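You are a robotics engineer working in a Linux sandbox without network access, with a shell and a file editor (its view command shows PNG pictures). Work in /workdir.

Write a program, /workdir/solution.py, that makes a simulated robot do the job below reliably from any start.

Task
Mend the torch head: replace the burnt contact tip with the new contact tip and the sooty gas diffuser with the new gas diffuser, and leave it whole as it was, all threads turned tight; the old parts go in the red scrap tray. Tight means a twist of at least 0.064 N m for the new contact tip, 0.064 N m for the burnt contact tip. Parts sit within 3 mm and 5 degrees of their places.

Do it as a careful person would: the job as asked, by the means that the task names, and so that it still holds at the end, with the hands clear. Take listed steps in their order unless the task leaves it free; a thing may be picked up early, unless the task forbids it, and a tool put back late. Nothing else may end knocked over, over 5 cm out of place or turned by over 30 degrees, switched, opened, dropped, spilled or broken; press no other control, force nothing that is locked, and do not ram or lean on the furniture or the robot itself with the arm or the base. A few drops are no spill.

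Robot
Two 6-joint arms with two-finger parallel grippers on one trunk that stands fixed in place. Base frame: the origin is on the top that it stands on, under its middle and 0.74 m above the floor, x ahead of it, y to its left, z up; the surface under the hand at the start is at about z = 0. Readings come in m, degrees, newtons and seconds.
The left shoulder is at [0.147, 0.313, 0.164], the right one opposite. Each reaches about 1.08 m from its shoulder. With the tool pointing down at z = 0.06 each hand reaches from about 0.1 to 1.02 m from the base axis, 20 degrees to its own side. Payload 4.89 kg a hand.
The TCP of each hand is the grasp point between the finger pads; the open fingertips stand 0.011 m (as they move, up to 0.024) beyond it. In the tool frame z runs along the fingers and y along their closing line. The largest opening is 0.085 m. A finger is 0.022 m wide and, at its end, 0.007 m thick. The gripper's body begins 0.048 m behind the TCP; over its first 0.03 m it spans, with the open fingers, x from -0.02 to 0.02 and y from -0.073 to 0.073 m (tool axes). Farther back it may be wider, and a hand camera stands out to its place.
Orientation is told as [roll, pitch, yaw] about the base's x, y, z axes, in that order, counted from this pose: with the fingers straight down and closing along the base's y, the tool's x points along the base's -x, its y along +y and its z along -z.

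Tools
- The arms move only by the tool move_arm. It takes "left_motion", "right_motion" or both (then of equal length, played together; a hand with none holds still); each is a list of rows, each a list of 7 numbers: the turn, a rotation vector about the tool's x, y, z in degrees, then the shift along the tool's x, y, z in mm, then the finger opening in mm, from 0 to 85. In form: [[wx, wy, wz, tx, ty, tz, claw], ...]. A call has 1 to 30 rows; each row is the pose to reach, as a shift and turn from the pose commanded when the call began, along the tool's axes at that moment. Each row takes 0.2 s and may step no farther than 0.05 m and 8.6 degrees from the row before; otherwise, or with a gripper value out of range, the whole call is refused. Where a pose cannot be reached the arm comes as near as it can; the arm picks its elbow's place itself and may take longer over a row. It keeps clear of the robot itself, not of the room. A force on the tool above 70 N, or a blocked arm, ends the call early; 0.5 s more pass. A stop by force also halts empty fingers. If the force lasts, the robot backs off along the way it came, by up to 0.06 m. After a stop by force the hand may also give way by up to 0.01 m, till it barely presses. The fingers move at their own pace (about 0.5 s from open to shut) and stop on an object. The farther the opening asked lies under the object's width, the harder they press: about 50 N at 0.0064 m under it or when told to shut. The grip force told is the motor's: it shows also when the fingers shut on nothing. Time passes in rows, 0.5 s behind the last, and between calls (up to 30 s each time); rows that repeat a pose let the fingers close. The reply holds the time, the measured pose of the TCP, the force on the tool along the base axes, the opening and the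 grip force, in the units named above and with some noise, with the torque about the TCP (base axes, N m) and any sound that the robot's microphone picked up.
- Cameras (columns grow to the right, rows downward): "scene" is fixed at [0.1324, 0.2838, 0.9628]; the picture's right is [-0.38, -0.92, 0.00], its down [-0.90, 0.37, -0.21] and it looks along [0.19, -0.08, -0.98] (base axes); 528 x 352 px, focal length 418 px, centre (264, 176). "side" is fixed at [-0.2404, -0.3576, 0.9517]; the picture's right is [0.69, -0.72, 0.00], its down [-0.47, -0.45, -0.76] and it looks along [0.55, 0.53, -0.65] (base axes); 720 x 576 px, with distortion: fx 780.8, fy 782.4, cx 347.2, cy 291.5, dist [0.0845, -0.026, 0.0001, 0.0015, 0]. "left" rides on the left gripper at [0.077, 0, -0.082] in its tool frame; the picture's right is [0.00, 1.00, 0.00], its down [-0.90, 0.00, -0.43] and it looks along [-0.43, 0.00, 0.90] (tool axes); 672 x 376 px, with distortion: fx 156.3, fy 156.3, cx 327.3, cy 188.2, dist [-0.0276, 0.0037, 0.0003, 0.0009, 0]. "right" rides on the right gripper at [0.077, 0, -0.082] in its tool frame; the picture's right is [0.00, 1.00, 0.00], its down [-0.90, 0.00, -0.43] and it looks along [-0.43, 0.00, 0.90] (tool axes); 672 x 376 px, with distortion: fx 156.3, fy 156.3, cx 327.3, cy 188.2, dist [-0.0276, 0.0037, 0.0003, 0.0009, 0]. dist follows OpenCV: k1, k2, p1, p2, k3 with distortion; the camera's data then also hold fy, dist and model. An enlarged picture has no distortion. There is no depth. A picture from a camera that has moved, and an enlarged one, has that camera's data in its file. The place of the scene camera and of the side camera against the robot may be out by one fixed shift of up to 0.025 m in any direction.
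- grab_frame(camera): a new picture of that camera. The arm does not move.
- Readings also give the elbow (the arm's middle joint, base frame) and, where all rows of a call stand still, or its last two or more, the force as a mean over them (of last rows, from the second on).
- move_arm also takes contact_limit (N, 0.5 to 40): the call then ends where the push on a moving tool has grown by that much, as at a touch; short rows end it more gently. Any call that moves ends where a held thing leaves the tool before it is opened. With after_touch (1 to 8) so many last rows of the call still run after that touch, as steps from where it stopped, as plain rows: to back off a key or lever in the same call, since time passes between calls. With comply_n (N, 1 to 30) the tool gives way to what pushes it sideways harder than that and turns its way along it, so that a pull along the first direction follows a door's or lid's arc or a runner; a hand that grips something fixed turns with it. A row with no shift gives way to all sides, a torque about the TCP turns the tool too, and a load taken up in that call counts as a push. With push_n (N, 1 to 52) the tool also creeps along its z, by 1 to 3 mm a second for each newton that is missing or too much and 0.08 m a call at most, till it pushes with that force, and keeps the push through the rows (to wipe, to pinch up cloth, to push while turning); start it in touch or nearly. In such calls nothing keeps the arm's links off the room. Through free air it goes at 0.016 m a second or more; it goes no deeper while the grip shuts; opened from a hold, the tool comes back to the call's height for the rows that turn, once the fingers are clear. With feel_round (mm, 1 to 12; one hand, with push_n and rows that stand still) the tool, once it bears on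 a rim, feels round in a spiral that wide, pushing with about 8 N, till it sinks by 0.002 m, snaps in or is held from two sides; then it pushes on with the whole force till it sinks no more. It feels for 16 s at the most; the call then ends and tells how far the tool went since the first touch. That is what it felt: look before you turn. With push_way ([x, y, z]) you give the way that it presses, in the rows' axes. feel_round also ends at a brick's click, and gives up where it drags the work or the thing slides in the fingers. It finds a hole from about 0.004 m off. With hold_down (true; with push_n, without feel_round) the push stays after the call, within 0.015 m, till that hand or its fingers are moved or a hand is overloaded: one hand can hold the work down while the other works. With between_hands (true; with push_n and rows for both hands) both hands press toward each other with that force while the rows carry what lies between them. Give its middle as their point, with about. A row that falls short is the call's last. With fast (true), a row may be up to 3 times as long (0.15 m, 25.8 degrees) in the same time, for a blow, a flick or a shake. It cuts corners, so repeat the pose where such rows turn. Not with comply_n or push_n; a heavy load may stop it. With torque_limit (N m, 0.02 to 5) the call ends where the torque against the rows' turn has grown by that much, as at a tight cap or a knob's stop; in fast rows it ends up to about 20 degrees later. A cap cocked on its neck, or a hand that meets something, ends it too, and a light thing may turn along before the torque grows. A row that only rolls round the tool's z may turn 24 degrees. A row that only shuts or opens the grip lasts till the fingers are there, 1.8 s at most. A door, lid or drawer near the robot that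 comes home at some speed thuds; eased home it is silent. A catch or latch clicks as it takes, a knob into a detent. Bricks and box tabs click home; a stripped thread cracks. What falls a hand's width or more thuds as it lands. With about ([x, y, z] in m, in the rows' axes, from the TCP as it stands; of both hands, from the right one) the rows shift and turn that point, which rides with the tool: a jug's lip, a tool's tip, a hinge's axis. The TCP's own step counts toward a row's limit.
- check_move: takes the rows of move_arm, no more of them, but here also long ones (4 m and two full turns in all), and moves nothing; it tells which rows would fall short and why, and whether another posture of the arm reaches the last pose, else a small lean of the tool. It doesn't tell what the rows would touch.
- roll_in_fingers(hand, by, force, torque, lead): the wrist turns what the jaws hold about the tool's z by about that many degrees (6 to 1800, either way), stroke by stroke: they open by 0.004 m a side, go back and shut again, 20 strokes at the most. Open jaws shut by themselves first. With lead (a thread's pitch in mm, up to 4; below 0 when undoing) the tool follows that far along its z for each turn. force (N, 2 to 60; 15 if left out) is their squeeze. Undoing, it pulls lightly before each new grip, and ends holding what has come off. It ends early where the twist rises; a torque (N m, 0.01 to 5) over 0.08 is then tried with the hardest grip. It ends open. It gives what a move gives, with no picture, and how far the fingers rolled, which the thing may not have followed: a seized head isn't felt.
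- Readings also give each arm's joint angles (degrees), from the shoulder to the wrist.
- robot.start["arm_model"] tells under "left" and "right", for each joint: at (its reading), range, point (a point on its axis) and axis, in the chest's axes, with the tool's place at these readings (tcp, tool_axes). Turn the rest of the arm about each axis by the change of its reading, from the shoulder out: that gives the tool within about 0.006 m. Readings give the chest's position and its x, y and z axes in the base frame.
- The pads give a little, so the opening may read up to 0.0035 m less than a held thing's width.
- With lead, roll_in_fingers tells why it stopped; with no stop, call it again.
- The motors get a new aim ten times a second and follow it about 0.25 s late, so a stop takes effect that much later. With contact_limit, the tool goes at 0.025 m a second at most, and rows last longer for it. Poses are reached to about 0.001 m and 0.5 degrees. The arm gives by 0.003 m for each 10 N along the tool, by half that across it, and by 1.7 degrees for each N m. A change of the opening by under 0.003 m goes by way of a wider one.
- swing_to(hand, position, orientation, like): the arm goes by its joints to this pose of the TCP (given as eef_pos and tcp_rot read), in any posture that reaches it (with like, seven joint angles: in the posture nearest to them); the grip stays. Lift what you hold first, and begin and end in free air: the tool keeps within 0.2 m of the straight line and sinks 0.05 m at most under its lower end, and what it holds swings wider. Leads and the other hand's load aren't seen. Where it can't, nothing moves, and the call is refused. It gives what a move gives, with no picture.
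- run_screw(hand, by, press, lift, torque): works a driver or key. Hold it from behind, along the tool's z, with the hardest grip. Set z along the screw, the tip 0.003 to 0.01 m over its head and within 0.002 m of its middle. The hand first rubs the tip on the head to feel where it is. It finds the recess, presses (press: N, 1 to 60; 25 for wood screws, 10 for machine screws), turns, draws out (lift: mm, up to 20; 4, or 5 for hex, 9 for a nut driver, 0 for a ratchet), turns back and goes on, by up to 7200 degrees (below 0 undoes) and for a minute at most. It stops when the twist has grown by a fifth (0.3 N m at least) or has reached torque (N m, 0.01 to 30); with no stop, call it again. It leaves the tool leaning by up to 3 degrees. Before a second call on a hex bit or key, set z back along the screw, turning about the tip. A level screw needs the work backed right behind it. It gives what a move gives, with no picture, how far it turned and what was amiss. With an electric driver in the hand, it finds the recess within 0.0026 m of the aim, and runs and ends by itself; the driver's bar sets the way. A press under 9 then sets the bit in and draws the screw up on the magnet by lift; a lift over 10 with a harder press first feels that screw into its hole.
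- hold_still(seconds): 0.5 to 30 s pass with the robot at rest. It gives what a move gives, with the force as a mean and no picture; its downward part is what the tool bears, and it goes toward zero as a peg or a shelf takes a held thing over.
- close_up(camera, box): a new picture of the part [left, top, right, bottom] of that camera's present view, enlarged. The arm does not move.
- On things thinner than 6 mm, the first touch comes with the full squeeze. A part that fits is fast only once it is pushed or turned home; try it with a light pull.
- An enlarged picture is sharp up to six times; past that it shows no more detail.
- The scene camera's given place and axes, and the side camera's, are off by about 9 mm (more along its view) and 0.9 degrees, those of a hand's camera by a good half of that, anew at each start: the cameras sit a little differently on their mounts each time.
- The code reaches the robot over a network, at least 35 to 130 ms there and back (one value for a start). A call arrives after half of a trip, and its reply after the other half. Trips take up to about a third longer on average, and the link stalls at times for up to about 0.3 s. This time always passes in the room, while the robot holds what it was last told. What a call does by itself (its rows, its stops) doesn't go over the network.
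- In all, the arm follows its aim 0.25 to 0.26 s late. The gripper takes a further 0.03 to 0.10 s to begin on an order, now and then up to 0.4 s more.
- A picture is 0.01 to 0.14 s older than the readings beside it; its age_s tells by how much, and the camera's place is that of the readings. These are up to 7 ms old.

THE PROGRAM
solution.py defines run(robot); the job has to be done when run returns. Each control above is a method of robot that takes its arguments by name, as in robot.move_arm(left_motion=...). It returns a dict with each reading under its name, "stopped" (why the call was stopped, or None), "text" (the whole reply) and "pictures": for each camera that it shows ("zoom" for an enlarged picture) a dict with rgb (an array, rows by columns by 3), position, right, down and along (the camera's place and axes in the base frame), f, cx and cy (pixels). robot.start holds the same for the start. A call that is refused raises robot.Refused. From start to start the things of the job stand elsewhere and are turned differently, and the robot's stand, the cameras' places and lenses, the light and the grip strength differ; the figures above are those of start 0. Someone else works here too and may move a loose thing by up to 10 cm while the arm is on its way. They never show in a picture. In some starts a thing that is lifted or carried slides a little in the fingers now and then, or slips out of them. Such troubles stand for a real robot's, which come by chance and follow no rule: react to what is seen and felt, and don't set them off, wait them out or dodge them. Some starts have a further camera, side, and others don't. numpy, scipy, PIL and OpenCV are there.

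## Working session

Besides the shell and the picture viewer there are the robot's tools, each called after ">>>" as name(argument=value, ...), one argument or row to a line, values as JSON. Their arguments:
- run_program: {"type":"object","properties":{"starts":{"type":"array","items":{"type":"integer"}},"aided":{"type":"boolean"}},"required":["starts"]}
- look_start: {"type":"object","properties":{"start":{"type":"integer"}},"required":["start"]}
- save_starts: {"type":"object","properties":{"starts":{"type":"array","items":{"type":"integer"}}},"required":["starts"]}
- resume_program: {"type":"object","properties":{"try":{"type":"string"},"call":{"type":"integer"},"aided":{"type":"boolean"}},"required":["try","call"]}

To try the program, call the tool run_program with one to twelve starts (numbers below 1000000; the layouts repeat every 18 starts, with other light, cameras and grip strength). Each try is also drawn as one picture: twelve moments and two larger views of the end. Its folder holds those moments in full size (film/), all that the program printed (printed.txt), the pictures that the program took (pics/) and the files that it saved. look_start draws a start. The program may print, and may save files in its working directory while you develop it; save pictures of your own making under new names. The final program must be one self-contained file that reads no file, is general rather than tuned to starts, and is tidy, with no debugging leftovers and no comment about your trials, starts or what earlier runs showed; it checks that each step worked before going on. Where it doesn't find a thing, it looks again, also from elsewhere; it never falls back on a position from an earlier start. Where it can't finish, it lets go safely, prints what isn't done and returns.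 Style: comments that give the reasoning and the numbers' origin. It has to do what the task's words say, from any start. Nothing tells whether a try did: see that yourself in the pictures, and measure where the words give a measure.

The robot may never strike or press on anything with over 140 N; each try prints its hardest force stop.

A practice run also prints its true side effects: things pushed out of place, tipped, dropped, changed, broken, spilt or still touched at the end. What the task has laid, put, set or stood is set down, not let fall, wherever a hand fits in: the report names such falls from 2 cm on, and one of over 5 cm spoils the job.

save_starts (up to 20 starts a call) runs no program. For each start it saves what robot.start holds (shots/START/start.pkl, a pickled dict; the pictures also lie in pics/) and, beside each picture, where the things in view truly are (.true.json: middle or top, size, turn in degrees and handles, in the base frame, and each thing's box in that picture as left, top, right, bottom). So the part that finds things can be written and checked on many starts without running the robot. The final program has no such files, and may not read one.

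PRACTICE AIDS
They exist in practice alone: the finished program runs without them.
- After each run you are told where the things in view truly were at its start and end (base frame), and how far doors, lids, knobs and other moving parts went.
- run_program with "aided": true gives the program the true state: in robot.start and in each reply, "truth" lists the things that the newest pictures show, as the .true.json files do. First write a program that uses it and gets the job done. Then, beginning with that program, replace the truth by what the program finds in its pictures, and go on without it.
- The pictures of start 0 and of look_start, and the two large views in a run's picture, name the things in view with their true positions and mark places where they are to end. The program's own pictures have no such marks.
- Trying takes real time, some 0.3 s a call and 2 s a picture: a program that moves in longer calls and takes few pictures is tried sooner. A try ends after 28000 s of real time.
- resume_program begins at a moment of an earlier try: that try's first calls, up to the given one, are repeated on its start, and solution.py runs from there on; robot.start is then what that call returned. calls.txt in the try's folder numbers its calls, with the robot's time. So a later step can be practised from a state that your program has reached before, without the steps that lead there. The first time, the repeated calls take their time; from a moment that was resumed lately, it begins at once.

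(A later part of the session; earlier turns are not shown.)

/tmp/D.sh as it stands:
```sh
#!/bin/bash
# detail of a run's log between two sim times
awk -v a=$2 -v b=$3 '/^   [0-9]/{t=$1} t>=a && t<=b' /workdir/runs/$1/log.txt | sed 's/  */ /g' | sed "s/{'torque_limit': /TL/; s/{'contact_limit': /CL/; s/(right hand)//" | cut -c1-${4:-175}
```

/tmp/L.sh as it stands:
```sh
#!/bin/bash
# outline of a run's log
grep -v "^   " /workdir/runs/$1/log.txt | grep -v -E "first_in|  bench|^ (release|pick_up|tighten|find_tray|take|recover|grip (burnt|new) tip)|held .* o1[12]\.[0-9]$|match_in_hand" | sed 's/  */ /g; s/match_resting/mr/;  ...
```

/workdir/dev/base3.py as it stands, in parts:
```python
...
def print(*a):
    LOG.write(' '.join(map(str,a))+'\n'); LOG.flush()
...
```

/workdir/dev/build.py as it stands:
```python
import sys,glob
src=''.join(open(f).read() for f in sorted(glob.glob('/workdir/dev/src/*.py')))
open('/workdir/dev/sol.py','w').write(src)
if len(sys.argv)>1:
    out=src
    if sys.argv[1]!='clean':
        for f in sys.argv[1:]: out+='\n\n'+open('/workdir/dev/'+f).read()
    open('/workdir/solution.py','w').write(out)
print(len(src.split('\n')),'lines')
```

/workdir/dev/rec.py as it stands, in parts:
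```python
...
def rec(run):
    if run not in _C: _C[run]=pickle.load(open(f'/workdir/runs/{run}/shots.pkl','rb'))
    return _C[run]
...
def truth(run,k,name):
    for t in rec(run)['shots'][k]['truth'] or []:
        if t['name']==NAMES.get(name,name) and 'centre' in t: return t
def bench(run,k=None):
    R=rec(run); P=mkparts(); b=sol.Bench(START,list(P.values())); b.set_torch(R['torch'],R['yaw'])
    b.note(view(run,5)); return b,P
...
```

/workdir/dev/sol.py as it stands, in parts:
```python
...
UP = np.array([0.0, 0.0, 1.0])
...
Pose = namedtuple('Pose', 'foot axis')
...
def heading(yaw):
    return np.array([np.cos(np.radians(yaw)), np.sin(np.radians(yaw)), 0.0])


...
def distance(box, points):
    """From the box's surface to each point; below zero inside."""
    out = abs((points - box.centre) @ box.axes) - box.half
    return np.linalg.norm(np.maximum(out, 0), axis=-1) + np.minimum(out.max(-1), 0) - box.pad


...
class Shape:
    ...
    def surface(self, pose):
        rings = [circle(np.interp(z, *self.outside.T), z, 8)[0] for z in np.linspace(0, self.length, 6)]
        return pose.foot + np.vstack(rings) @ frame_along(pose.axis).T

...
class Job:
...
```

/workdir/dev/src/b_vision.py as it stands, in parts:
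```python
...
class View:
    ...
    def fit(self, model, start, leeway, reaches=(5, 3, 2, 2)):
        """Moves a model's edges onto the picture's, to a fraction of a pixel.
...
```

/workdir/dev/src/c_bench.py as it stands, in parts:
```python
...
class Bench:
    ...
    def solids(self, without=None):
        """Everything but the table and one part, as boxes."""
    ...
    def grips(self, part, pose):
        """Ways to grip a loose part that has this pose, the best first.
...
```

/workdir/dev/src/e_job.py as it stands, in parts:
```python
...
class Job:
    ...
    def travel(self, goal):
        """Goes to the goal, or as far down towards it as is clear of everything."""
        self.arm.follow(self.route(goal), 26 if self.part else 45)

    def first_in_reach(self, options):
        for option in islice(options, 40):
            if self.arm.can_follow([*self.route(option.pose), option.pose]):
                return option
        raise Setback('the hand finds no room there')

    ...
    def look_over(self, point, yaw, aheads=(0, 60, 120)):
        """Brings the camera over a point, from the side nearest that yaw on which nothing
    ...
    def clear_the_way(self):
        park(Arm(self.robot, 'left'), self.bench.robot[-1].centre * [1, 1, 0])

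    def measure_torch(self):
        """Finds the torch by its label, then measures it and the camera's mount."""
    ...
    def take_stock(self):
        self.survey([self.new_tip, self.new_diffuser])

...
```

```bash
cd /workdir; cat > dev/reachmap.py <<'E'
# ======== development only: which places can be looked at and gripped (check_move only)
LIMIT[0] = 1e9
def _run(robot):
    job = Job(robot)
    job.clear_the_way(); job.measure_torch(); job.take_stock()
    job.travel(np.r_[job.bench.torch + 260 * UP, 0, 0])
    b = job.bench; rng = np.random.default_rng(int(b.torch[1])); n = [0]
    can = job.arm.can_follow
    def counted(p): n[0] += 1; return can(p)
    job.arm.can_follow = counted
    job.travel = lambda goal: None
    job.new_tip.pose = job.new_diffuser.pose = None
    part = job.new_diffuser if b.torch[0] > 360 else job.old_diffuser
    for x in range(-20, 470, 70):
        line = []
        for y in range(-440, 500, 80):
            c = np.array([x, y, 10.0]); ax = heading(rng.uniform(0, 360)); pose = Pose(c - ax * 14, ax)
            sol = [s for k, s in enumerate(b.solids(without=part)) if k != 1]
            if min(distance(s, part.shape.surface(pose)).min() for s in sol) < 0 or np.hypot(*(c - b.shoulder)[:2]) < 90:
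                line.append('   .   '); continue
            n[0] = 0
            try: job.look_over(c, 0); l = n[0]
            except Setback: l = -n[0]
            n[0] = 0
            try: g = job.first_in_reach(b.grips(part, pose)); m = n[0]
            except Setback: m = -n[0]
            line.append('%3d/%-3d' % (l, m))
        print('%4d' % x, ' '.join(line))
E
python3 dev/build.py harness.py reachmap.py; sleep 120; cat /tmp/reg.out
```

```text
1547 lines
```

>>> run_program(
  starts=[0,9],
  aided=true,
)

```text
start 0: the program ran to its end; ended at 285 s after 306 calls; force stops 0; side effects: none; picture: runs/021_start0/film.png
truly, at the start (base frame, m): new gas diffuser middle [0.444, 0.336, 0.014], turned 4.0 degrees; new contact tip middle [0.338, 0.11, 0.02], turned 30.0 degrees; shroud nozzle middle [0.385, 0.195, 0.143], turned -90.0 degrees; red scrap tray top [0.333, 0.404, 0.004], turned -107.0 degrees; red scrap tray middle [0.333, 0.404, 0.011], turned -107.0 degrees; wooden tip block middle [0.261, 0.062, 0.007], turned -53.0 degrees; torch leaflet middle [0.61, 0.214, 0.133], turned -90.0 degrees
truly, at the end (base frame, m): new gas diffuser middle [0.444, 0.336, 0.014], turned 4.0 degrees; new contact tip middle [0.338, 0.11, 0.02], turned 30.0 degrees; shroud nozzle middle [0.385, 0.195, 0.143], turned -90.0 degrees; burnt contact tip middle [0.385, 0.195, 0.157], turned -90.0 degrees; red scrap tray top [0.333, 0.404, 0.004], turned -107.0 degrees; torch leaflet middle [0.61, 0.214, 0.133], turned -90.0 degrees; wooden tip block middle [0.261, 0.062, 0.007], turned -53.0 degrees; red scrap tray middle [0.333, 0.404, 0.011], turned -107.0 degrees
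 -20    .     20/0    12/1     1/1     1/22     .       .      8/1     1/1     1/1    17/-7     .   
  50    .       .     13/1     1/1     1/1      .       .      1/1     1/1     2/1      .       .   
 120    .       .     12/1     1/1     1/1     1/1     1/1     1/1     1/1     1/1      .       .   
 190  15/1    15/1     7/1     1/1     1/1     1/1     1/1     1/1     1/1     1/1     6/1     9/1  
 260   1/1     2/2     1/1     1/1     1/1     1/1      .      1/1     1/1     1/1     1/1     1/1  
 330   1/1     1/1     1/1     1/1     1/1     1/1     1/1     1/1      .      1/1      .       .   
 400   1/1     1/1     1/1     1/1     1/1     1/1     1/1     1/1      .      1/1     1/1      .   
sim 45 s, real 581 s, 8 pictures

start 9: the program ran to its end; ended at 290 s after 319 calls; force stops 0; side effects: none; picture: runs/021_start9/film.png
truly, at the start (base frame, m): new gas diffuser middle [0.189, 0.115, 0.014], turned -154.0 degrees; new contact tip middle [0.229, 0.121, 0.02], turned 99.0 degrees; shroud nozzle middle [0.335, 0.145, 0.143], turned -90.0 degrees; burnt contact tip middle [0.335, 0.145, 0.157], turned -90.0 degrees; red scrap tray top [0.269, 0.277, 0.004], turned -73.0 degrees; torch leaflet middle [0.57, 0.086, 0.133], turned -89.0 degrees; wooden tip block middle [0.342, -0.031, 0.007], turned -51.0 degrees; red scrap tray middle [0.269, 0.277, 0.011], turned -73.0 degrees
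truly, at the end (base frame, m): new gas diffuser middle [0.189, 0.115, 0.014], turned -154.0 degrees; new contact tip middle [0.229, 0.121, 0.02], turned 99.0 degrees; shroud nozzle middle [0.335, 0.145, 0.143], turned -90.0 degrees; burnt contact tip middle [0.335, 0.145, 0.157], turned -90.0 degrees; red scrap tray top [0.269, 0.277, 0.004], turned -73.0 degrees; red scrap tray middle [0.269, 0.277, 0.011], turned -73.0 degrees; torch leaflet middle [0.57, 0.086, 0.133], turned -89.0 degrees; wooden tip block middle [0.342, -0.031, 0.007], turned -51.0 degrees
 -20    .     20/0    14/6     1/1     1/15     .       .      8/1     1/1     1/2    17/-8     .   
  50    .       .     12/1     1/1     1/1      .       .      1/1     1/1     2/1      .       .   
 120    .       .     12/1     1/1     1/1     1/1     1/1     1/1     1/1     1/1      .       .   
 190  15/1    15/1     8/1     1/1     1/1     1/1     1/1     1/1     1/1     1/1     6/1     9/1  
 260   1/1     6/1     1/1     1/1     1/1     1/1     1/1     1/1      .       .      1/1     1/1  
 330   1/1     1/1     1/1     1/1     1/1      .      1/1      .       .       .      1/1     1/1  
 400   1/1     1/1     1/1     1/1     1/1     1/1     1/1      .       .      1/1     1/1    11/1  
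sim 50 s, real 586 s, 9 pictures
```

```bash
cd /workdir; cat /tmp/reg.out; python3 dev/build.py harness.py
```

```text
hand 012_start0 23 ('nozzle', np.float32(0.5399943), np.float64(-0.07524269641156156)) [-0.24 -0.4  -7.  ] 0 26.4
hand 012_start0 32 ('nozzle', np.float32(0.5253243), np.float64(0.6102169686415673)) [ 0.95  0.26 -7.1 ] 0 26.5
hand 012_start0 34 ('nozzle', np.float32(0.3225214), np.float64(204.00038348422902)) [ -41.09   15.64 -224.84] 90 20.7
hand 012_start1 17 ('nt', np.float32(0.5418218), np.float64(0.017746479328247133)) [  0.03   0.18 -15.5 ] 0 12.0
hand 012_start1 19 ('nt', np.float32(0.5448897), np.float64(0.5935737965409089)) [  0.    0.6 -16.1] 0 11.799999999999999
hand 012_start2 8 ('nozzle', np.float32(0.3149803), np.float64(-1.0316964967232272)) [-0.27  0.29 -6.4 ] 0 27.099999999999998
hand 012_start2 9 ('nozzle', np.float32(0.3349322), np.float64(-0.8526910376242878)) [-0.51  0.4  -6.4 ] 0 27.099999999999998
hand 012_start2 18 ('nt', np.float32(0.5377435), np.float64(-0.876347978404878)) [ -0.32   0.17 -15.9 ] 1 12.0
hand 012_start2 27 ('nozzle', np.float32(0.2870944), np.float64(-0.4893471287608806)) [ 0.02 -0.04 -6.9 ] 0 27.400000000000002
hand 012_start2 28 ('nozzle', np.float32(0.18746331), np.float64(9.084728044231639)) [ 0.2  -0.14 -7.2 ] 0 27.400000000000002
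hand 012_start2 29 ('nozzle', np.float32(0.26754633), np.float64(-0.37744698826599343)) [ 0.12  0.2  -7.2 ] 0 27.400000000000002
hand 012_start2 33 ('nt', np.float32(0.5031852), np.float64(-0.7568770363176398)) [  1.13   0.3  -16.1 ] 0 12.1
hand 012_start2 42 ('nozzle', np.float32(0.27363476), np.float64(-0.15822765050889487)) [-0.02  0.27 -7.3 ] 0 27.400000000000002
hand 012_start2 43 ('nozzle', np.float32(0.3218831), np.float64(-0.3069810119970011)) [-0.38  0.24 -7.3 ] 0 27.400000000000002
hand 012_start2 44 ('nozzle', np.float32(0.31377137), np.float64(-1.2473179869878575)) [-0.01 -0.66 -6.3 ] 0 27.400000000000002
hand 012_start5 9 ('nozzle', np.float32(0.5177271), np.float64(-0.5599534492383658)) [ 0.2   0.42 -6.5 ] 1 27.099999999999998
hand 012_start5 17 ('nt', np.float32(0.52465624), np.float64(0.2106698624881549)) [  0.27   0.46 -15.7 ] 0 11.700000000000001
hand 012_start5 18 ('nt', np.float32(0.47874352), np.float64(0.03234676927887392)) [ -0.44  -0.26 -16.1 ] 0 11.700000000000001
hand 012_start5 19 ('nt', np.float32(0.5275054), np.float64(0.1988389342878243)) [  0.7   -0.47 -15.7 ] 0 11.700000000000001
hand 012_start5 27 ('nt', np.float32(0.4803173), np.float64(-0.26183962571866815)) [  0.16   0.26 -16.6 ] 1 11.5
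hand 012_start5 28 ('nt', np.float32(0.4666689), np.float64(-1.2049021879440982)) [ -0.72   0.02 -15.6 ] 0 11.5
hand 012_start5 32 ('nozzle', np.float32(0.41427112), np.float64(-1.3985044973822838)) [-0.24  0.09 -6.9 ] 0 27.0
hand 012_start5 33 ('nozzle', np.float32(0.411594), np.float64(-0.2609141912539483)) [ 0.22 -0.   -6.5 ] 1 27.0
hand 012_start5 34 ('nozzle', np.float32(0.3816232), np.float64(-1.7080756247644748)) [-0.71 -0.11 -6.6 ] 0 27.0
hand 012_start7 17 ('nozzle', np.float32(0.39234203), np.float64(227.0287893293689)) [   1.     36.81 -224.86] 88 20.1
hand 012_start10 23 ('nozzle', np.float32(0.35291347), np.float64(207.40473980718664)) [  29.5  -233.11 -228.08] 90 20.0
hand 012_start16 8 ('nozzle', np.float32(0.46815118), np.float64(0.9363170620608674)) [-0.39  0.06 -7.4 ] 0 27.400000000000002
hand 012_start16 9 ('nozzle', np.float32(0.4765156), np.float64(0.4399722721026027)) [-0.3   0.01 -6.9 ] 0 27.400000000000002
hand 014_start2 23 ('nt', np.float32(0.32697326), np.float64(-0.00772810417140235)) [ -0.4   -0.14 -16.3 ] 0 12.0
torch 014_start3 18 lie burnt contact tip ('bt', np.float32(0.530825), np.float32(0.10752715), np.float64(1.6176656625112855)) 132.3
torch 014_start3 19 lie burnt contact tip ('bt', np.float32(0.5284027), np.float32(0.2810446), np.float64(2.1059223377335456)) 133.3
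hand 014_start3 23 ('nt', np.float32(0.40911624), np.float64(-6.03967567292486)) [-0.22 -0.44 -7.3 ] 5 11.9
torch 014_start5 13 lie sooty gas diffuser ('bt', np.float32(0.31600952), np.float32(0.57757664), np.float64(-1.3671518471274737)) 128.89999999999998
torch 014_start5 14 lie sooty gas diffuser ('bt', np.float32(0.40402636), np.float32(0.20822956), np.float64(0.9629469705591873)) 128.70000000000002
cal change [0.16 0.01 0.15 0.01 0.01] [ 0.07 -0.   -0.06  0.    0.  ]
nozzle on torch 22 met min 0.79 like min 0.60 dz -0.9..1.9 | absent 32 max met with colour 0.29
   in hand 55 met min 0.19 dz -1.7..227.0
sd on torch 19 met min 0.74 like min 0.34 dz 1.1..2.3 | absent 35 max met with colour 0.29
   in hand 16 met min 0.68 dz -1.1..0.8
bt on torch 9 met min 0.32 like min 0.11 dz -1.4..2.1 | absent 4 max met with colour 0.00
   in hand 24 met min 0.65 dz -0.9..1.3
   in hand 21 met min 0.33 dz -6.0..0.6
1547 lines
```

>>> run_program(
  starts=[6,8,11,12,14,15,17,1],
  aided=true,
)

```text
start 6: the program ran to its end; ended at 591 s after 352 calls; force stops 0; side effects: none; picture: runs/022_start6/film.png
truly, at the start (base frame, m): new gas diffuser middle [0.286, 0.029, 0.014], turned -80.0 degrees; new contact tip middle [0.259, 0.095, 0.02], turned 131.0 degrees; shroud nozzle middle [0.385, 0.095, 0.143], turned -90.0 degrees; burnt contact tip middle [0.385, 0.095, 0.157], turned -90.0 degrees; red scrap tray top [0.352, 0.303, 0.004], turned -96.0 degrees; torch leaflet middle [0.605, 0.092, 0.133], turned -91.0 degrees; wooden tip block middle [0.445, -0.081, 0.007], turned -56.0 degrees; red scrap tray middle [0.352, 0.303, 0.011], turned -96.0 degrees
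truly, at the end (base frame, m): new gas diffuser middle [0.385, 0.095, 0.141], turned -79.0 degrees; new contact tip middle [0.385, 0.095, 0.157], turned -35.0 degrees; shroud nozzle middle [0.385, 0.095, 0.143], turned -135.0 degrees; burnt contact tip middle [0.362, 0.277, 0.024], turned -165.0 degrees; sooty gas diffuser middle [0.352, 0.305, 0.018], turned -90.0 degrees; red scrap tray top [0.352, 0.303, 0.004], turned -96.0 degrees; torch leaflet middle [0.605, 0.092, 0.133], turned -91.0 degrees; red scrap tray middle [0.352, 0.303, 0.011], turned -96.0 degrees
the new tip is tight at 0.12 N m
done: the torch head is mended and the old parts are in the tray
sim 591 s, real 923 s, 33 pictures

start 8: the program ran to its end; ended at 579 s after 347 calls; force stops 0; side effects: none; picture: runs/022_start8/film.png
truly, at the start (base frame, m): new gas diffuser middle [0.25, -0.03, 0.014], turned -129.0 degrees; new contact tip middle [0.213, 0.191, 0.02], turned 29.0 degrees; shroud nozzle middle [0.335, 0.145, 0.143], turned -90.0 degrees; red scrap tray top [0.317, 0.351, 0.004], turned -80.0 degrees; torch leaflet middle [0.544, 0.14, 0.133], turned -90.0 degrees
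truly, at the end (base frame, m): new gas diffuser middle [0.335, 0.145, 0.141], turned -130.0 degrees; new contact tip middle [0.335, 0.145, 0.157], turned -160.0 degrees; shroud nozzle middle [0.335, 0.145, 0.143], turned -135.0 degrees; burnt contact tip middle [0.31, 0.325, 0.024], turned -167.0 degrees; sooty gas diffuser middle [0.318, 0.352, 0.018], turned -90.0 degrees; red scrap tray top [0.317, 0.351, 0.004], turned -80.0 degrees; torch leaflet middle [0.544, 0.14, 0.133], turned -90.0 degrees; wooden tip block middle [0.162, 0.091, 0.007], turned -115.0 degrees
the new tip is tight at 0.16 N m
done: the torch head is mended and the old parts are in the tray
sim 579 s, real 917 s, 34 pictures

start 11: the program ran to its end; ended at 680 s after 392 calls; force stops 0; side effects: none; picture: runs/022_start11/film.png
truly, at the start (base frame, m): new gas diffuser middle [0.291, -0.151, 0.014], turned 21.0 degrees; new contact tip middle [0.43, -0.094, 0.02], turned -120.0 degrees; shroud nozzle middle [0.385, 0.095, 0.143], turned -90.0 degrees; burnt contact tip middle [0.385, 0.095, 0.157], turned -90.0 degrees; red scrap tray top [0.331, 0.245, 0.004], turned -112.0 degrees; torch leaflet middle [0.625, 0.139, 0.133], turned -89.0 degrees; blue hose plug middle [0.551, -0.375, 0.008], turned -90.0 degrees; red scrap tray middle [0.331, 0.245, 0.011], turned -112.0 degrees
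truly, at the end (base frame, m): new gas diffuser middle [0.385, 0.095, 0.141], turned 19.0 degrees; new contact tip middle [0.385, 0.095, 0.157], turned 45.0 degrees; shroud nozzle middle [0.385, 0.095, 0.143], turned -45.0 degrees; burnt contact tip middle [0.353, 0.262, 0.024], turned 44.0 degrees; sooty gas diffuser middle [0.333, 0.244, 0.018], turned -120.0 degrees; red scrap tray top [0.331, 0.245, 0.004], turned -112.0 degrees; red scrap tray middle [0.331, 0.245, 0.011], turned -112.0 degrees; torch leaflet middle [0.625, 0.139, 0.133], turned -89.0 degrees; wooden tip block middle [0.228, 0.003, 0.007], turned -61.0 degrees
the new tip is tight at 0.11 N m
click the nozzle on: the part has slipped out of the fingers
done: the torch head is mended and the old parts are in the tray
sim 680 s, real 1063 s, 37 pictures

start 12: the program ran to its end; ended at 735 s after 430 calls; force stops 0; side effects: none; picture: runs/022_start12/film.png
truly, at the start (base frame, m): new gas diffuser middle [0.226, -0.008, 0.014], turned 144.0 degrees; new contact tip middle [0.292, 0.205, 0.02], turned -179.0 degrees; shroud nozzle middle [0.385, 0.145, 0.143], turned -90.0 degrees; burnt contact tip middle [0.385, 0.145, 0.157], turned -90.0 degrees; red scrap tray top [0.336, 0.331, 0.004], turned -69.0 degrees; torch leaflet middle [0.598, 0.025, 0.133], turned -90.0 degrees; wooden tip block middle [0.219, 0.069, 0.007], turned -54.0 degrees; red scrap tray middle [0.336, 0.331, 0.011], turned -69.0 degrees
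truly, at the end (base frame, m): new gas diffuser middle [0.385, 0.145, 0.141], turned -167.0 degrees; new contact tip middle [0.385, 0.145, 0.157], turned -1.0 degrees; shroud nozzle middle [0.385, 0.145, 0.143], turned 165.0 degrees; burnt contact tip middle [0.319, 0.351, 0.024], turned 44.0 degrees; sooty gas diffuser middle [0.339, 0.333, 0.018], turned -60.0 degrees; red scrap tray top [0.336, 0.331, 0.004], turned -69.0 degrees; torch leaflet middle [0.598, 0.025, 0.133], turned -90.0 degrees; wooden tip block middle [0.2, 0.067, 0.007], turned -78.0 degrees; red scrap tray middle [0.336, 0.331, 0.011], turned -69.0 degrees
the new tip is tight at 0.11 N m
click the nozzle on: the part has slipped out of the fingers
done: the torch head is mended and the old parts are in the tray
sim 735 s, real 1166 s, 38 pictures

start 14: the program ran to its end; ended at 1011 s after 551 calls; force stops 0; side effects: none; picture: runs/022_start14/film.png
truly, at the start (base frame, m): new gas diffuser middle [0.385, 0.196, 0.014], turned -29.0 degrees; new contact tip middle [0.296, 0.014, 0.02], turned -26.0 degrees; shroud nozzle middle [0.385, 0.095, 0.143], turned -90.0 degrees; burnt contact tip middle [0.385, 0.095, 0.157], turned -90.0 degrees; red scrap tray top [0.374, 0.314, 0.004], turned -94.0 degrees; torch leaflet middle [0.604, 0.067, 0.133], turned -86.0 degrees; wooden tip block middle [0.448, -0.036, 0.007], turned -80.0 degrees; red scrap tray middle [0.374, 0.314, 0.011], turned -94.0 degrees
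truly, at the end (base frame, m): new gas diffuser middle [0.385, 0.094, 0.141], turned 61.0 degrees; new contact tip middle [0.385, 0.095, 0.157], turned 18.0 degrees; shroud nozzle middle [0.385, 0.095, 0.143], turned -45.0 degrees; burnt contact tip middle [0.373, 0.29, 0.024], turned -105.0 degrees; sooty gas diffuser middle [0.374, 0.315, 0.018], turned -90.0 degrees; red scrap tray top [0.374, 0.314, 0.004], turned -94.0 degrees; torch leaflet middle [0.604, 0.067, 0.133], turned -86.0 degrees; wooden tip block middle [0.448, -0.036, 0.007], turned -80.0 degrees; red scrap tray middle [0.374, 0.314, 0.011], turned -94.0 degrees
screw the new tip in: the part has slipped out of the fingers
screw the new tip in: the part has slipped out of the fingers
screw the new tip in: the part has slipped out of the fingers
the new tip is tight at 0.11 N m
done: the torch head is mended and the old parts are in the tray
sim 1011 s, real 1603 s, 50 pictures

start 15: the program ran to its end; ended at 609 s after 364 calls; force stops 0; side effects: none; picture: runs/022_start15/film.png
truly, at the start (base frame, m): new gas diffuser middle [0.187, 0.121, 0.014], turned 164.0 degrees; new contact tip middle [0.442, 0.007, 0.02], turned 175.0 degrees; shroud nozzle middle [0.385, 0.095, 0.143], turned -90.0 degrees; burnt contact tip middle [0.385, 0.095, 0.157], turned -90.0 degrees; red scrap tray top [0.417, 0.304, 0.004], turned -109.0 degrees; torch leaflet middle [0.612, 0.011, 0.133], turned -84.0 degrees; red scrap tray middle [0.417, 0.304, 0.011], turned -109.0 degrees
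truly, at the end (base frame, m): new gas diffuser middle [0.385, 0.095, 0.141], turned 163.0 degrees; new contact tip middle [0.385, 0.095, 0.157], turned -106.0 degrees; shroud nozzle middle [0.385, 0.095, 0.143], turned -45.0 degrees; burnt contact tip middle [0.399, 0.283, 0.024], turned 45.0 degrees; sooty gas diffuser middle [0.418, 0.304, 0.018], turned -120.0 degrees; red scrap tray top [0.417, 0.304, 0.004], turned -109.0 degrees; torch leaflet middle [0.612, 0.011, 0.133], turned -84.0 degrees; wooden tip block middle [0.188, 0.023, 0.007], turned -67.0 degrees; red scrap tray middle [0.417, 0.304, 0.011], turned -109.0 degrees
the new tip is tight at 0.11 N m
done: the torch head is mended and the old parts are in the tray
sim 609 s, real 954 s, 33 pictures

start 17: the program ran to its end; ended at 615 s after 354 calls; force stops 0; side effects: none; picture: runs/022_start17/film.png
truly, at the start (base frame, m): new gas diffuser middle [0.332, -0.102, 0.014], turned 29.0 degrees; new contact tip middle [0.239, 0.091, 0.02], turned 127.0 degrees; shroud nozzle middle [0.335, 0.145, 0.143], turned -90.0 degrees; burnt contact tip middle [0.335, 0.145, 0.157], turned -90.0 degrees; red scrap tray top [0.329, 0.299, 0.004], turned -59.0 degrees; torch leaflet middle [0.55, 0.15, 0.133], turned -84.0 degrees; wooden tip block middle [0.38, -0.015, 0.007], turned -102.0 degrees
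truly, at the end (base frame, m): new gas diffuser middle [0.335, 0.145, 0.141], turned 28.0 degrees; new contact tip middle [0.335, 0.145, 0.157], turned -60.0 degrees; shroud nozzle middle [0.335, 0.145, 0.143], turned -135.0 degrees; burnt contact tip middle [0.342, 0.278, 0.024], turned 42.0 degrees; sooty gas diffuser middle [0.33, 0.3, 0.018], turned -60.0 degrees; red scrap tray top [0.329, 0.299, 0.004], turned -59.0 degrees; torch leaflet middle [0.55, 0.15, 0.133], turned -84.0 degrees; wooden tip block middle [0.38, -0.015, 0.007], turned -102.0 degrees; red scrap tray middle [0.329, 0.299, 0.011], turned -59.0 degrees
the new tip is tight at 0.12 N m
put the new diffuser on: the fingers shut to 8.7 mm on a part of 20 mm
done: the torch head is mended and the old parts are in the tray
sim 615 s, real 957 s, 37 pictures

start 1: the program ran to its end; ended at 576 s after 326 calls; force stops 0; side effects: none; picture: runs/022_start1/film.png
truly, at the start (base frame, m): new gas diffuser middle [0.336, 0.036, 0.014], turned -19.0 degrees; new contact tip middle [0.417, -0.073, 0.02], turned 97.0 degrees; shroud nozzle middle [0.385, 0.145, 0.143], turned -90.0 degrees; burnt contact tip middle [0.385, 0.145, 0.157], turned -90.0 degrees; red scrap tray top [0.42, 0.296, 0.004], turned -92.0 degrees; red scrap tray middle [0.42, 0.296, 0.011], turned -92.0 degrees
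truly, at the end (base frame, m): new gas diffuser middle [0.385, 0.145, 0.141], turned -65.0 degrees; new contact tip middle [0.385, 0.145, 0.157], turned -93.0 degrees; shroud nozzle middle [0.385, 0.145, 0.143], turned -135.0 degrees; burnt contact tip middle [0.422, 0.32, 0.024], turned 13.0 degrees; sooty gas diffuser middle [0.42, 0.295, 0.018], turned -90.0 degrees; red scrap tray top [0.42, 0.296, 0.004], turned -92.0 degrees; torch leaflet middle [0.608, 0.181, 0.133], turned -85.0 degrees; wooden tip block middle [0.239, -0.017, 0.007], turned -99.0 degrees; red scrap tray middle [0.42, 0.296, 0.011], turned -92.0 degrees
the new tip is tight at 0.11 N m
done: the torch head is mended and the old parts are in the tray
sim 576 s, real 906 s, 36 pictures
```

```bash
cd /workdir; /tmp/L.sh 022_start14 | sed -n '/screw the new tip/,/put the new diff/p'; echo; /tmp/L.sh 022_start12 | sed -n '/click the nozzle/,$p' | head -40;  /tmp/L.sh 022_start17 | sed -n '/put the new diff/,/click the/p'
```

```text
== attempt screw the new tip in new tip t=298
 screw_in new tip t=298
 find new tip t=298
 chose [296. 14. 114. -0. 0.] open 21 cost 0.0 (5.4s)
 mr #10 shot20 new tip met 0.83 like 0.81 c [295.7 14. 20. ] [-0. 0. 1.] err [-0.3 0. -0. ] tilt 0 (6.2s)
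 chose [295.7 14. 36. -0. 0. ] open 22 cost 0.0 (6.4s)
 SETBACK the part has slipped out of the fingers
 screw_in new tip t=339
 find new tip t=339
 mt #11 shot21 new tip met 0.37 like 0.01 c [384.1 95. 157.2] [0. 0. 1.] err [ 60.1 20. 149.2] tilt 104 (0.3s)
 survey t=345
 mr #12 shot23 new tip met 0.90 like 0.58 c [324.7 75.5 6. ] [-0.97 0.25 -0. ] err [ 0.7 0.5 -2. ] tilt 104 (4.7s)
 chose [324.7 75.5 116. 0. 0. ] open 22 cost 0.0 (5.2s)
 mr #13 shot24 new tip met 0.84 like 0.63 c [324.9 75.2 6.3] [-0.97 0.22 -0. ] err [ 0.9 0.2 -1.7] tilt 104 (3.8s)
 chose [318.1 76.7 25.6 -12.9 0. ] open 22 cost 9.1 (11.1s)
 put_down t=391
 chose [238.2 -35. 27. 0. 0.1] open 22 cost 21.3 (2.8s)
 find new tip t=410
 chose [245.5 -35.4 108.3 0. 0. ] open 22 cost 0.0 (0.5s)
 mr #14 shot25 new tip met 0.93 like 0.67 c [246.3 -35.3 5.9] [-1. 0.01 -0. ] err [ 0.3 -0.3 -0.1] tilt 90 (4.4s)
 chose [237.6 -35.2 27.3 -0.6 -32. ] open 22 cost 5.1 (5.6s)
 SETBACK the part has slipped out of the fingers
 screw_in new tip t=440
 find new tip t=440
 mt #15 shot26 new tip met 0.36 like 0.01 c [384.6 95.3 155.8] [-0. -0. 1.] err [145.6 118.3 149.8] tilt 90 (0.3s)
 survey t=444
 mr #16 shot28 new tip met 0.92 like 0.67 c [239.7 -22.9 5.9] [-1. -0.07 0. ] err [ 0.7 0.1 -0.1] tilt 90 (4.0s)
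 chose [239.7 -22.9 115.9 -0. 0. ] open 22 cost 0.0 (4.8s)
 mr #17 shot29 new tip met 0.93 like 0.67 c [239.5 -23.3 5.9] [-1. -0.07 -0. ] err [ 0.5 -0.3 -0.1] tilt 90 (4.1s)
 chose [244.2 -23. 27.2 4.1 15. ] open 22 cost 8.3 (6.0s)
 put_down t=483
 chose [247.7 -39.5 30.1 -60. 15.2] open 22 cost 20.7 (4.1s)
 find new tip t=506
 chose [245.3 -35. 115.9 0. 0. ] open 22 cost 0.0 (1.6s)
 mr #18 shot30 new tip met 0.86 like 0.45 c [242.6 -36.3 5.8] [-0.5 0.87 0. ] err [ 0.6 -0.3 -0.2] tilt 90 (4.6s)
 chose [238.3 -28.8 27.3 -60.2 -32. ] open 22 cost 5.4 (5.5s)
 put_down t=534
 chose [265.9 -35. 30.5 0. 58.3] open 21 cost 1.3 (7.5s)
 find new tip t=561
 chose [244. -34.7 113.9 -0. 0. ] open 21 cost 0.0 (1.2s)
 mr #19 shot31 new tip met 0.79 like 0.74 c [244.4 -34.2 20. ] [-0. 0. 1.] err [ 0.4 -0.2 -0. ] tilt 0 (3.6s)
 chose [244.4 -34.2 36. 45. 0. ] open 22 cost 0.2 (4.8s)
 SETBACK the part has slipped out of the fingers
 screw_in new tip t=593
 find new tip t=593
 mt #20 shot32 new tip met 0.40 like 0.01 c [384.6 95. 155.7] [ 0. -0. 1.] err [ 90.6 46. 149.7] tilt 90 (0.3s)
 survey t=600
 mr #21 shot34 new tip met 0.89 like 0.68 c [294.6 49.5 6. ] [-1. -0.01 0. ] err [ 0.6 0.5 -0. ] tilt 90 (4.5s)
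 chose [294.6 49.5 116. 0. 0. ] open 22 cost 0.0 (5.1s)
 mr #22 shot35 new tip met 0.93 like 0.73 c [294.1 49. 5.9] [-1. -0.01 0. ] err [ 0.1 -0. -0.1] tilt 90 (3.9s)
 chose [291.4 48.9 27.2 0.4 -15. ] open 22 cost 8.3 (4.4s)
 put_down t=640
 chose [212.8 -36.3 29.2 30. -15.3] open 21 cost 21.6 (8.5s)
 find new tip t=667
 chose [216. -35.2 116. 0. 0. ] open 21 cost 0.0 (0.9s)
 mr #23 shot36 new tip met 0.91 like 0.75 c [217.4 -38.1 5.9] [-0.87 -0.5 0. ] err [ 0.4 -0.1 -0.1] tilt 90 (4.0s)
 chose [206.4 -44.4 27.4 29.9 -32. ] open 22 cost 5.8 (5.1s)
 put_down t=698
 chose [236.1 -65. 34.6 0. 58.1] open 22 cost 1.4 (6.0s)
 find new tip t=721
 chose [214.8 -65. 113.9 -0. 0. ] open 21 cost 0.0 (1.0s)
 mr #24 shot37 new tip met 0.80 like 0.78 c [214.8 -64.7 20. ] [-0. 0. 1.] err [-0.2 0.3 -0. ] tilt 0 (2.8s)
 chose [214.8 -64.7 36. 45. 0. ] open 22 cost 0.2 (4.4s)
 mt #26 shot39 new tip met 0.87 like 0.67 c [384.2 95.2 159.5] [-0.01 -0. 1. ] err [-0.8 0.2 2.5] tilt 0 (0.2s)
== attempt put the new diffuser on new diffuser t=857

== attempt click the nozzle on nozzle t=532
 put_over_tip nozzle t=532
 find nozzle t=532
 chose [394.2 -45.3 131.8 0. 0. ] open 30 cost 0.0 (1.2s)
 mr #16 shot26 nozzle met 0.77 like 0.82 c [394. -45.2 38.2] [0. 0. 1.] err [ 0. -0.2 0.2] tilt 0 (1.5s)
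 chose [394. -45.2 45.1 -45. 0. ] open 37 cost 0.2 (3.9s)
 grip nozzle t=552
 held [ 0.4 -0. -44.7] [-0. 0. 1.] o26.4
 SETBACK the part has slipped out of the fingers
 put_over_tip nozzle t=566
 find nozzle t=566
 mt #17 shot27 nozzle met 0.26 like 0.64 c [384.4 144. 159.1] [-0. 0. 1.] err [118.4 97. 145.1] tilt 90 (0.4s)
 survey t=568
 mr #18 shot29 nozzle met 0.76 like 0.72 c [265.2 47.5 13.5] [-0.38 0.93 -0.01] err [-0.8 0.5 -0.5] tilt 90 (2.3s)
 chose [265.2 47.5 115.5 -0. 0. ] open 37 cost 0.0 (3.5s)
 mr #19 shot30 nozzle met 0.88 like 0.72 c [265.5 47.4 13.7] [-0.37 0.93 -0. ] err [-0.5 0.4 -0.3] tilt 90 (2.0s)
 chose [265.8 46.6 27.6 -68. -32. ] open 37 cost 5.0 (4.3s)
 grip nozzle t=605
 held [ 23.7 -0. -31. ] [-0.85 0. 0.53] o26.2
 put_down t=612
 chose [287. -51.9 38.5 -30. 58.3] open 36 cost 2.2 (5.8s)
 find nozzle t=640
 chose [275.5 -46.3 132.6 0. 0. ] open 37 cost 0.0 (1.0s)
 mr #20 shot31 nozzle met 0.81 like 0.79 c [274.7 -45.2 38.1] [ 0. -0. 1.] err [-0.3 0.8 0.1] tilt 0 (1.7s)
 chose [274.7 -45.2 45. -0. 0. ] open 37 cost 0.0 (3.0s)
 grip nozzle t=663
 held [ 0.6 -0. -44.6] [-0.01 0. 1. ] o26.4
 slide_down t=681
 click_home t=695
 mt #22 shot33 nozzle met 0.78 like 0.67 c [385.3 144.9 141.8] [ 0. -0. 1.] err [ 0.3 -0.1 -1.2] tilt 0 (0.5s)
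== attempt put the sooty diffuser in the tray sooty diffuser t=709
 chose [391.1 332.7 181. 0. 0. ] open 36 cost 0.0 (1.5s)
 find sooty diffuser t=714
 chose [339.2 332.5 112.3 0. 0. ] open 36 cost 0.0 (1.2s)
 mr #23 shot35 sooty diffuser met 0.93 like 0.70 c [339. 332.5 18.2] [-0. 0. -1.] err [ 0. -0.5 0.2] tilt 0 (1.0s)
== attempt put the burnt tip in the tray burnt tip t=718
 chose [392.1 332.1 181. 0. 0. ] open 36 cost 0.0 (1.5s)
 find burnt tip t=722
 chose [319. 351. 110. 0. 0.] open 36 cost 0.0 (1.3s)
 mr #24 shot37 burnt tip met 0.81 like 0.72 c [318.7 350.9 24. ] [-0.01 0. 1. ] err [-0.3 -0.1 0. ] tilt 0 (2.8s)
== attempt put the new diffuser on new diffuser t=430
 put_over_tip new diffuser t=430
 find new diffuser t=430
 chose [ 331.7 -102.4 108. 0. 0. ] open 21 cost 0.0 (1.3s)
 mr #13 shot23 new diffuser met 0.96 like 0.85 c [ 331.8 -102.3 14.2] [ 0. -0. 1.] err [-0.2 -0.3 0.2] tilt 0 (1.0s)
 chose [ 331.8 -102.3 30.2 0. 0. ] open 30 cost 0.0 (2.3s)
 grip new diffuser t=448
 SETBACK the fingers shut to 8.7 mm on a part of 20 mm
 put_over_tip new diffuser t=455
 find new diffuser t=455
 chose [ 331.8 -102.3 108.2 0. 0. ] open 30 cost 0.0 (0.5s)
 mr #14 shot24 new diffuser met 0.09 like 0.00 c [ 345.1 -112.6 10. ] [ 0.3 0.96 -0. ] err [-29.9 76.4 -4. ] tilt 0 (1.9s)
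 survey t=458
 mr #15 shot26 new diffuser met 0.97 like 0.65 c [ 373.3 -189.6 14. ] [-0. -0. -1.] err [-1.7 -0.6 0. ] tilt 0 (1.2s)
 chose [ 373.3 -189.6 108. 90. 0. ] open 30 cost 0.0 (2.4s)
 mr #16 shot27 new diffuser met 0.95 like 0.83 c [ 374.7 -189.7 14.2] [-0. -0. -1.] err [-0.3 -0.7 0.2] tilt 0 (1.3s)
 chose [ 374.7 -189.7 30.2 -0. 0. ] open 30 cost 0.0 (3.7s)
 grip new diffuser t=494
 held [ -0.3 0. -29.8] [ 0.01 -0. 1. ] o20.6
 slide_down t=510
 mt #18 shot29 new diffuser met 0.88 like 0.82 c [333.8 145.5 143.6] [0. 0. 1.] err [-1.2 0.5 2.6] tilt 0 (0.5s)
== attempt click the nozzle on nozzle t=526
```

```bash
cd /workdir; /tmp/D.sh 022_start14 322 341 230; echo ...; /tmp/D.sh 022_start14 430 441 230; echo ...; /tmp/D.sh 022_start14 581 594 230; echo; /tmp/D.sh 022_start12 552 567 230
```

```text
 323.6 mv11 [-0.3 0. 0. 0. 0.1 25.3 22. ] CL4.0} -> [296.2 13.2 36.3] [-0.3 0. 0.3] F [ 0.5 -0.5 -0.2] T-0.03 o21.4 g0 
 324.4 mv1 [-0.3 0. 0.2 0.4 0.7 0.3 22. ] -> [295.7 14.3 36.5] [ 0.2 0.2 -0.2] F [-0.4 1.2 0.2] T0.03 o21.4 g0 
 grip new tip t=324
 326.0 mv4 [0. 0. 0. 0. 0. 0. 0.] -> [295.6 14.2 36.4] [ 0.4 -0.3 -0.2] F [0.1 0.1 0. ] T-0.01 o12.1 g60 
 held [ -0. -0. -36.4] [0. 0. 1.] o12.1
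 327.8 mv5 [ 0.4 0. 0. -0.1 0.1 -10. 0. ] -> [294.9 14.9 45.3] [ 0. -0.1 -0.2] F [-0.9 0.4 -0.7] T0.02 o12.1 g60 
 331.2 mv14 [ 0. -0.2 0. -0.8 -0.7 -79.1 0. ] -> [296.1 14.2 124.5] [ 0. -0.1 -0.2] F [ 0.3 -0.2 -0.6] T0.00 o12.1 g59 
 336.5 mv20 [ -0.1 0. -130.8 -70.4 64.2 -61. 0. ] -> [366. 77.4 186. ] [ -0.1 0.1 130.7] F [0. 0.1 0.3] T-0.02 o0.1 g45 ['heard: thud']
 SETBACK the part has slipped out of the fingers
 recover t=336
 337.7 mv2 [ 0. 0. 0. 0. 0. 0. 22.] -> [366. 77.4 185.9] [ -0.1 0.1 130.6] F [-1.1 0.6 -0.5] T-0.03 o22.1 g0 
 338.5 mv1 [-0.1 -0. -0. -0. 0. -0. 22. ] -> [366. 77.4 185.9] [ -0.1 0.1 130.6] F [-0.9 0.1 -0.7] T-0.01 o22.1 g0 
 339.3 mv1 [-0.1 -0. -0. -0. 0. -0. 22. ] -> [366. 77.4 185.9] [ -0.1 0.1 130.6] F [ 0.1 -0.1 -0.5] T0.02 o22.1 g0 
 screw_in new tip t=339
 find new tip t=339
...
 431.3 mv4 [0. 0. 0. 0. 0. 0. 0.] -> [237.6 -34.9 27.1] [ 0.3 -32. -0.7] F [-0.4 0.1 0.2] T0.01 o12.0 g60 
 held [ 13.1 -0. -33.2] [-0.85 0. 0.53] o12.0
 432.9 mv4 [ 0.3 -0. -0. -5.3 0. -8.5 0. ] -> [237.6 -35. 37. ] [ -0.2 -32.2 -0.4] F [-0.2 -0.9 -0.1] T-0.03 o12.0 g60 
 435.2 mv14 [ -0. 0.2 0.3 -41.6 -0.1 -66.1 0. ] -> [236.9 -34.7 76.9] [ -0.3 -32.2 -0.4] F [0.3 0.5 1. ] T-0.02 o0.0 g47 stopped in row 9 : the held thing left the tool; 
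 SETBACK the part has slipped out of the fingers
 recover t=435
 436.4 mv2 [ 0. 0. 0. 0. 0. 0. 22.] -> [236.9 -34.7 76.8] [ -0.3 -32.2 -0.4] F [ 0. -0.4 -0.7] T-0.01 o22.0 g0 
 438.1 mv5 [-0.3 0. -0. -5.3 -0. -8.5 22. ] -> [236.3 -33.8 87.3] [ -0.3 -32.2 -0.4] F [ 0.3 -0.4 -0.2] T0.00 o22.0 g0 
 439.7 mv5 [ -0.3 0. -0. -16.2 -1. -24.6 22. ] -> [237.3 -36.3 116.2] [ 0.3 -32. -0.2] F [-0.3 0.1 -0.4] T-0.02 o22.0 g0 
 screw_in new tip t=440
 find new tip t=440
...
 582.6 mv5 [ -0.4 0. 0. 0.1 -0.1 -10. 0. ] -> [244.8 -35.3 45.2] [ 0. 0.2 44.7] F [ 0.7 -0.7 0.2] T0.01 o11.7 g60 
 586.0 mv14 [ -0. 0.2 0. -0.4 0.6 -78.1 0. ] -> [245.2 -33.9 123.4] [ 0.1 0.2 44.7] F [ 0. -0.2 0.4] T-0.03 o11.7 g60 
 590.6 mv19 [ 0.3 -0. -120.3 -189.9 -6.8 -81.6 0. ] -> [371.2 82.8 193.3] [ 0.1 -0.1 153.6] F [-0.8 -0.4 0.2] T-0.01 o0.0 g45 stopped in row 19 : the held thing left the tool ['heard: thud']
 SETBACK the part has slipped out of the fingers
 recover t=591
 591.8 mv2 [ 0. 0. 0. 0. 0. 0. 22.] -> [371.3 82.8 193.4] [ 0.1 -0.1 153.5] F [-0.1 -1.5 0.5] T-0.02 o22.1 g0 
 592.6 mv1 [ 0.1 -0. -0. -0. 0. -0. 22. ] -> [371.3 82.8 193.3] [ 0.1 -0.1 153.5] F [-0.9 0.4 -0.1] T0.00 o22.1 g0 
 593.4 mv1 [ 0.1 -0. -0. -0. 0. -0.1 22. ] -> [371.3 82.8 193.4] [ 0.1 -0.1 153.5] F [0.8 0.8 0.1] T0.00 o22.1 g0 
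 screw_in new tip t=593
 find new tip t=593

 552.5 mv1 [ 0.1 -0.3 0.1 -0.1 0.5 -0.3 37. ] -> [394.2 -44.8 44.8] [ -0.2 0.1 -45.2] F [-0.2 0.2 0.7] T0.01 o37.3 g0 
 grip nozzle t=552
 554.1 mv4 [ 0. 0. 0. 0. 0. 0. 15.] -> [394.2 -44.7 44.9] [ -0.2 0.2 -45.2] F [0.3 0.4 1.1] T-0.01 o26.4 g54 
 held [ 0.4 -0. -44.7] [-0. 0. 1.] o26.4
 556.0 mv5 [ -0.2 0. 0. 0. -0. -10. 15. ] -> [394.9 -44.3 54.2] [ -0.2 0.2 -45.2] F [-0.2 -0.2 -0.2] T-0.02 o26.4 g54 
 559.5 mv14 [ -0.2 0. 0. 0.5 -1.1 -78.7 15. ] -> [393.9 -45. 133.7] [ 0.3 0.1 -45.2] F [-0.3 0.1 -1.2] T0.03 o26.4 g54 
 562.7 mv12 [ 0.4 0.2 -45.2 141.5 127.9 -103.1 15. ] -> [387.3 107.5 223.4] [ 0. 0. -8.9] F [-0.3 -0.1 1.4] T0.00 o14.9 g0 stopped in row 12 : the held thing left the tool ['heard: thud']
 SETBACK the part has slipped out of the fingers
 recover t=563
 564.0 mv2 [ 0. 0. 0. 0. 0. 0. 37.] -> [387.4 107.4 223.3] [-0.1 0. -8.9] F [0.7 0.7 0.1] T-0.01 o36.9 g0 
 564.8 mv1 [-0.1 -0. -0. -0. 0. -0. 37. ] -> [387.4 107.4 223.3] [-0.1 0. -8.9] F [ 0.3 0.2 -0.7] T-0.02 o36.9 g0 
 565.7 mv1 [-0.1 -0. -0. -0. 0. -0. 37. ] -> [387.4 107.4 223.3] [-0.1 0. -8.9] F [-0.5 0.3 0.4] T-0.03 o36.9 g0 
 put_over_tip nozzle t=566
 find nozzle t=566
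 567.0 mv3 [-0.1 -0. -8.9 8.3 36.8 3.2 37. ] -> [384.1 145.2 219.8] [0.1 0.2 0.2] F [ 0.8 -0.4 0.6] T0.00 o36.9 g0 
```

```bash
cd /workdir; for s in 8 6 14 1; do echo "-- $s"; awk '/ tighten /{buf=""} {buf=buf"\n"$0} /put the new diffuser/{print buf; exit}' runs/022_start$s/log.txt | sed 's/  */ /g' | grep -E "mv[0-9]+ " | head -12 | awk '{for(i=1;i<=NF;i++) if($i ~ /^T-?[0-9]/) t=$i; printf "%s %s %s; ", $2, t, ($0 ~ /stopped/ ? "S":"")}'; echo; done; cat > /tmp/r5.py <<'E'
import sys; sys.path.insert(0,'/workdir/dev')
from rec import *
r='022_start12'; last=None
for k,s in enumerate(rec(r)['shots']):
    t=truth(r,k,'wooden tip block')
    if t and t['centre']!=last: print(k,round(s['t']),t['centre'],t.get('yaw',t.get('turn_deg'))); last=t['centre']
E
python3 /tmp/r5.py; grep -h "SETBACK\|check:" runs/022_start*/log.txt | sed 's/  */ /g' | cut -c1-100 | sort | uniq -c
```

```text
-- 8
mv30 T-0.11 S; mv1 T0.13 ; mv1 T0.12 ; mv1 T0.22 ; mv2 T-0.02 ; mv5 T-0.01 ; mv7 T0.02 ; mv10 T0.01 ; 
-- 6
mv30 T-0.07 S; mv1 T0.08 ; mv1 T0.06 ; mv1 T0.04 ; mv1 T0.10 ; mv1 T0.04 ; mv1 T0.21 ; mv2 T0.00 ; mv5 T-0.02 ; mv7 T-0.03 ; mv13 T-0.03 ; 
-- 14
mv30 T-0.06 S; mv1 T0.08 ; mv1 T0.09 ; mv1 T0.08 ; mv1 T0.09 ; mv1 T0.17 ; mv2 T0.00 ; mv5 T0.06 ; mv7 T0.00 ; mv14 T0.01 ; 
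-- 1
mv30 T-0.06 S; mv1 T0.09 ; mv1 T0.06 ; mv1 T0.13 ; mv1 T0.08 ; mv1 T0.12 ; mv2 T0.01 ; mv5 T0.03 ; mv7 T0.03 ; mv13 T0.02 ; 
0 12 [0.219, 0.069, 0.007] -54.0
27 568 [0.2, 0.067, 0.007] -78.0
      1  SETBACK the fingers shut to 8.7 mm on a part of 20 mm
      5  SETBACK the part has slipped out of the fingers
      3  check: right hand would fall short: row 11, 12 (row 11: the arm would meet the robot's body; short 
      5  check: right hand would fall short: row 12 (row 12: the arm would meet the robot's body; short by 0
```

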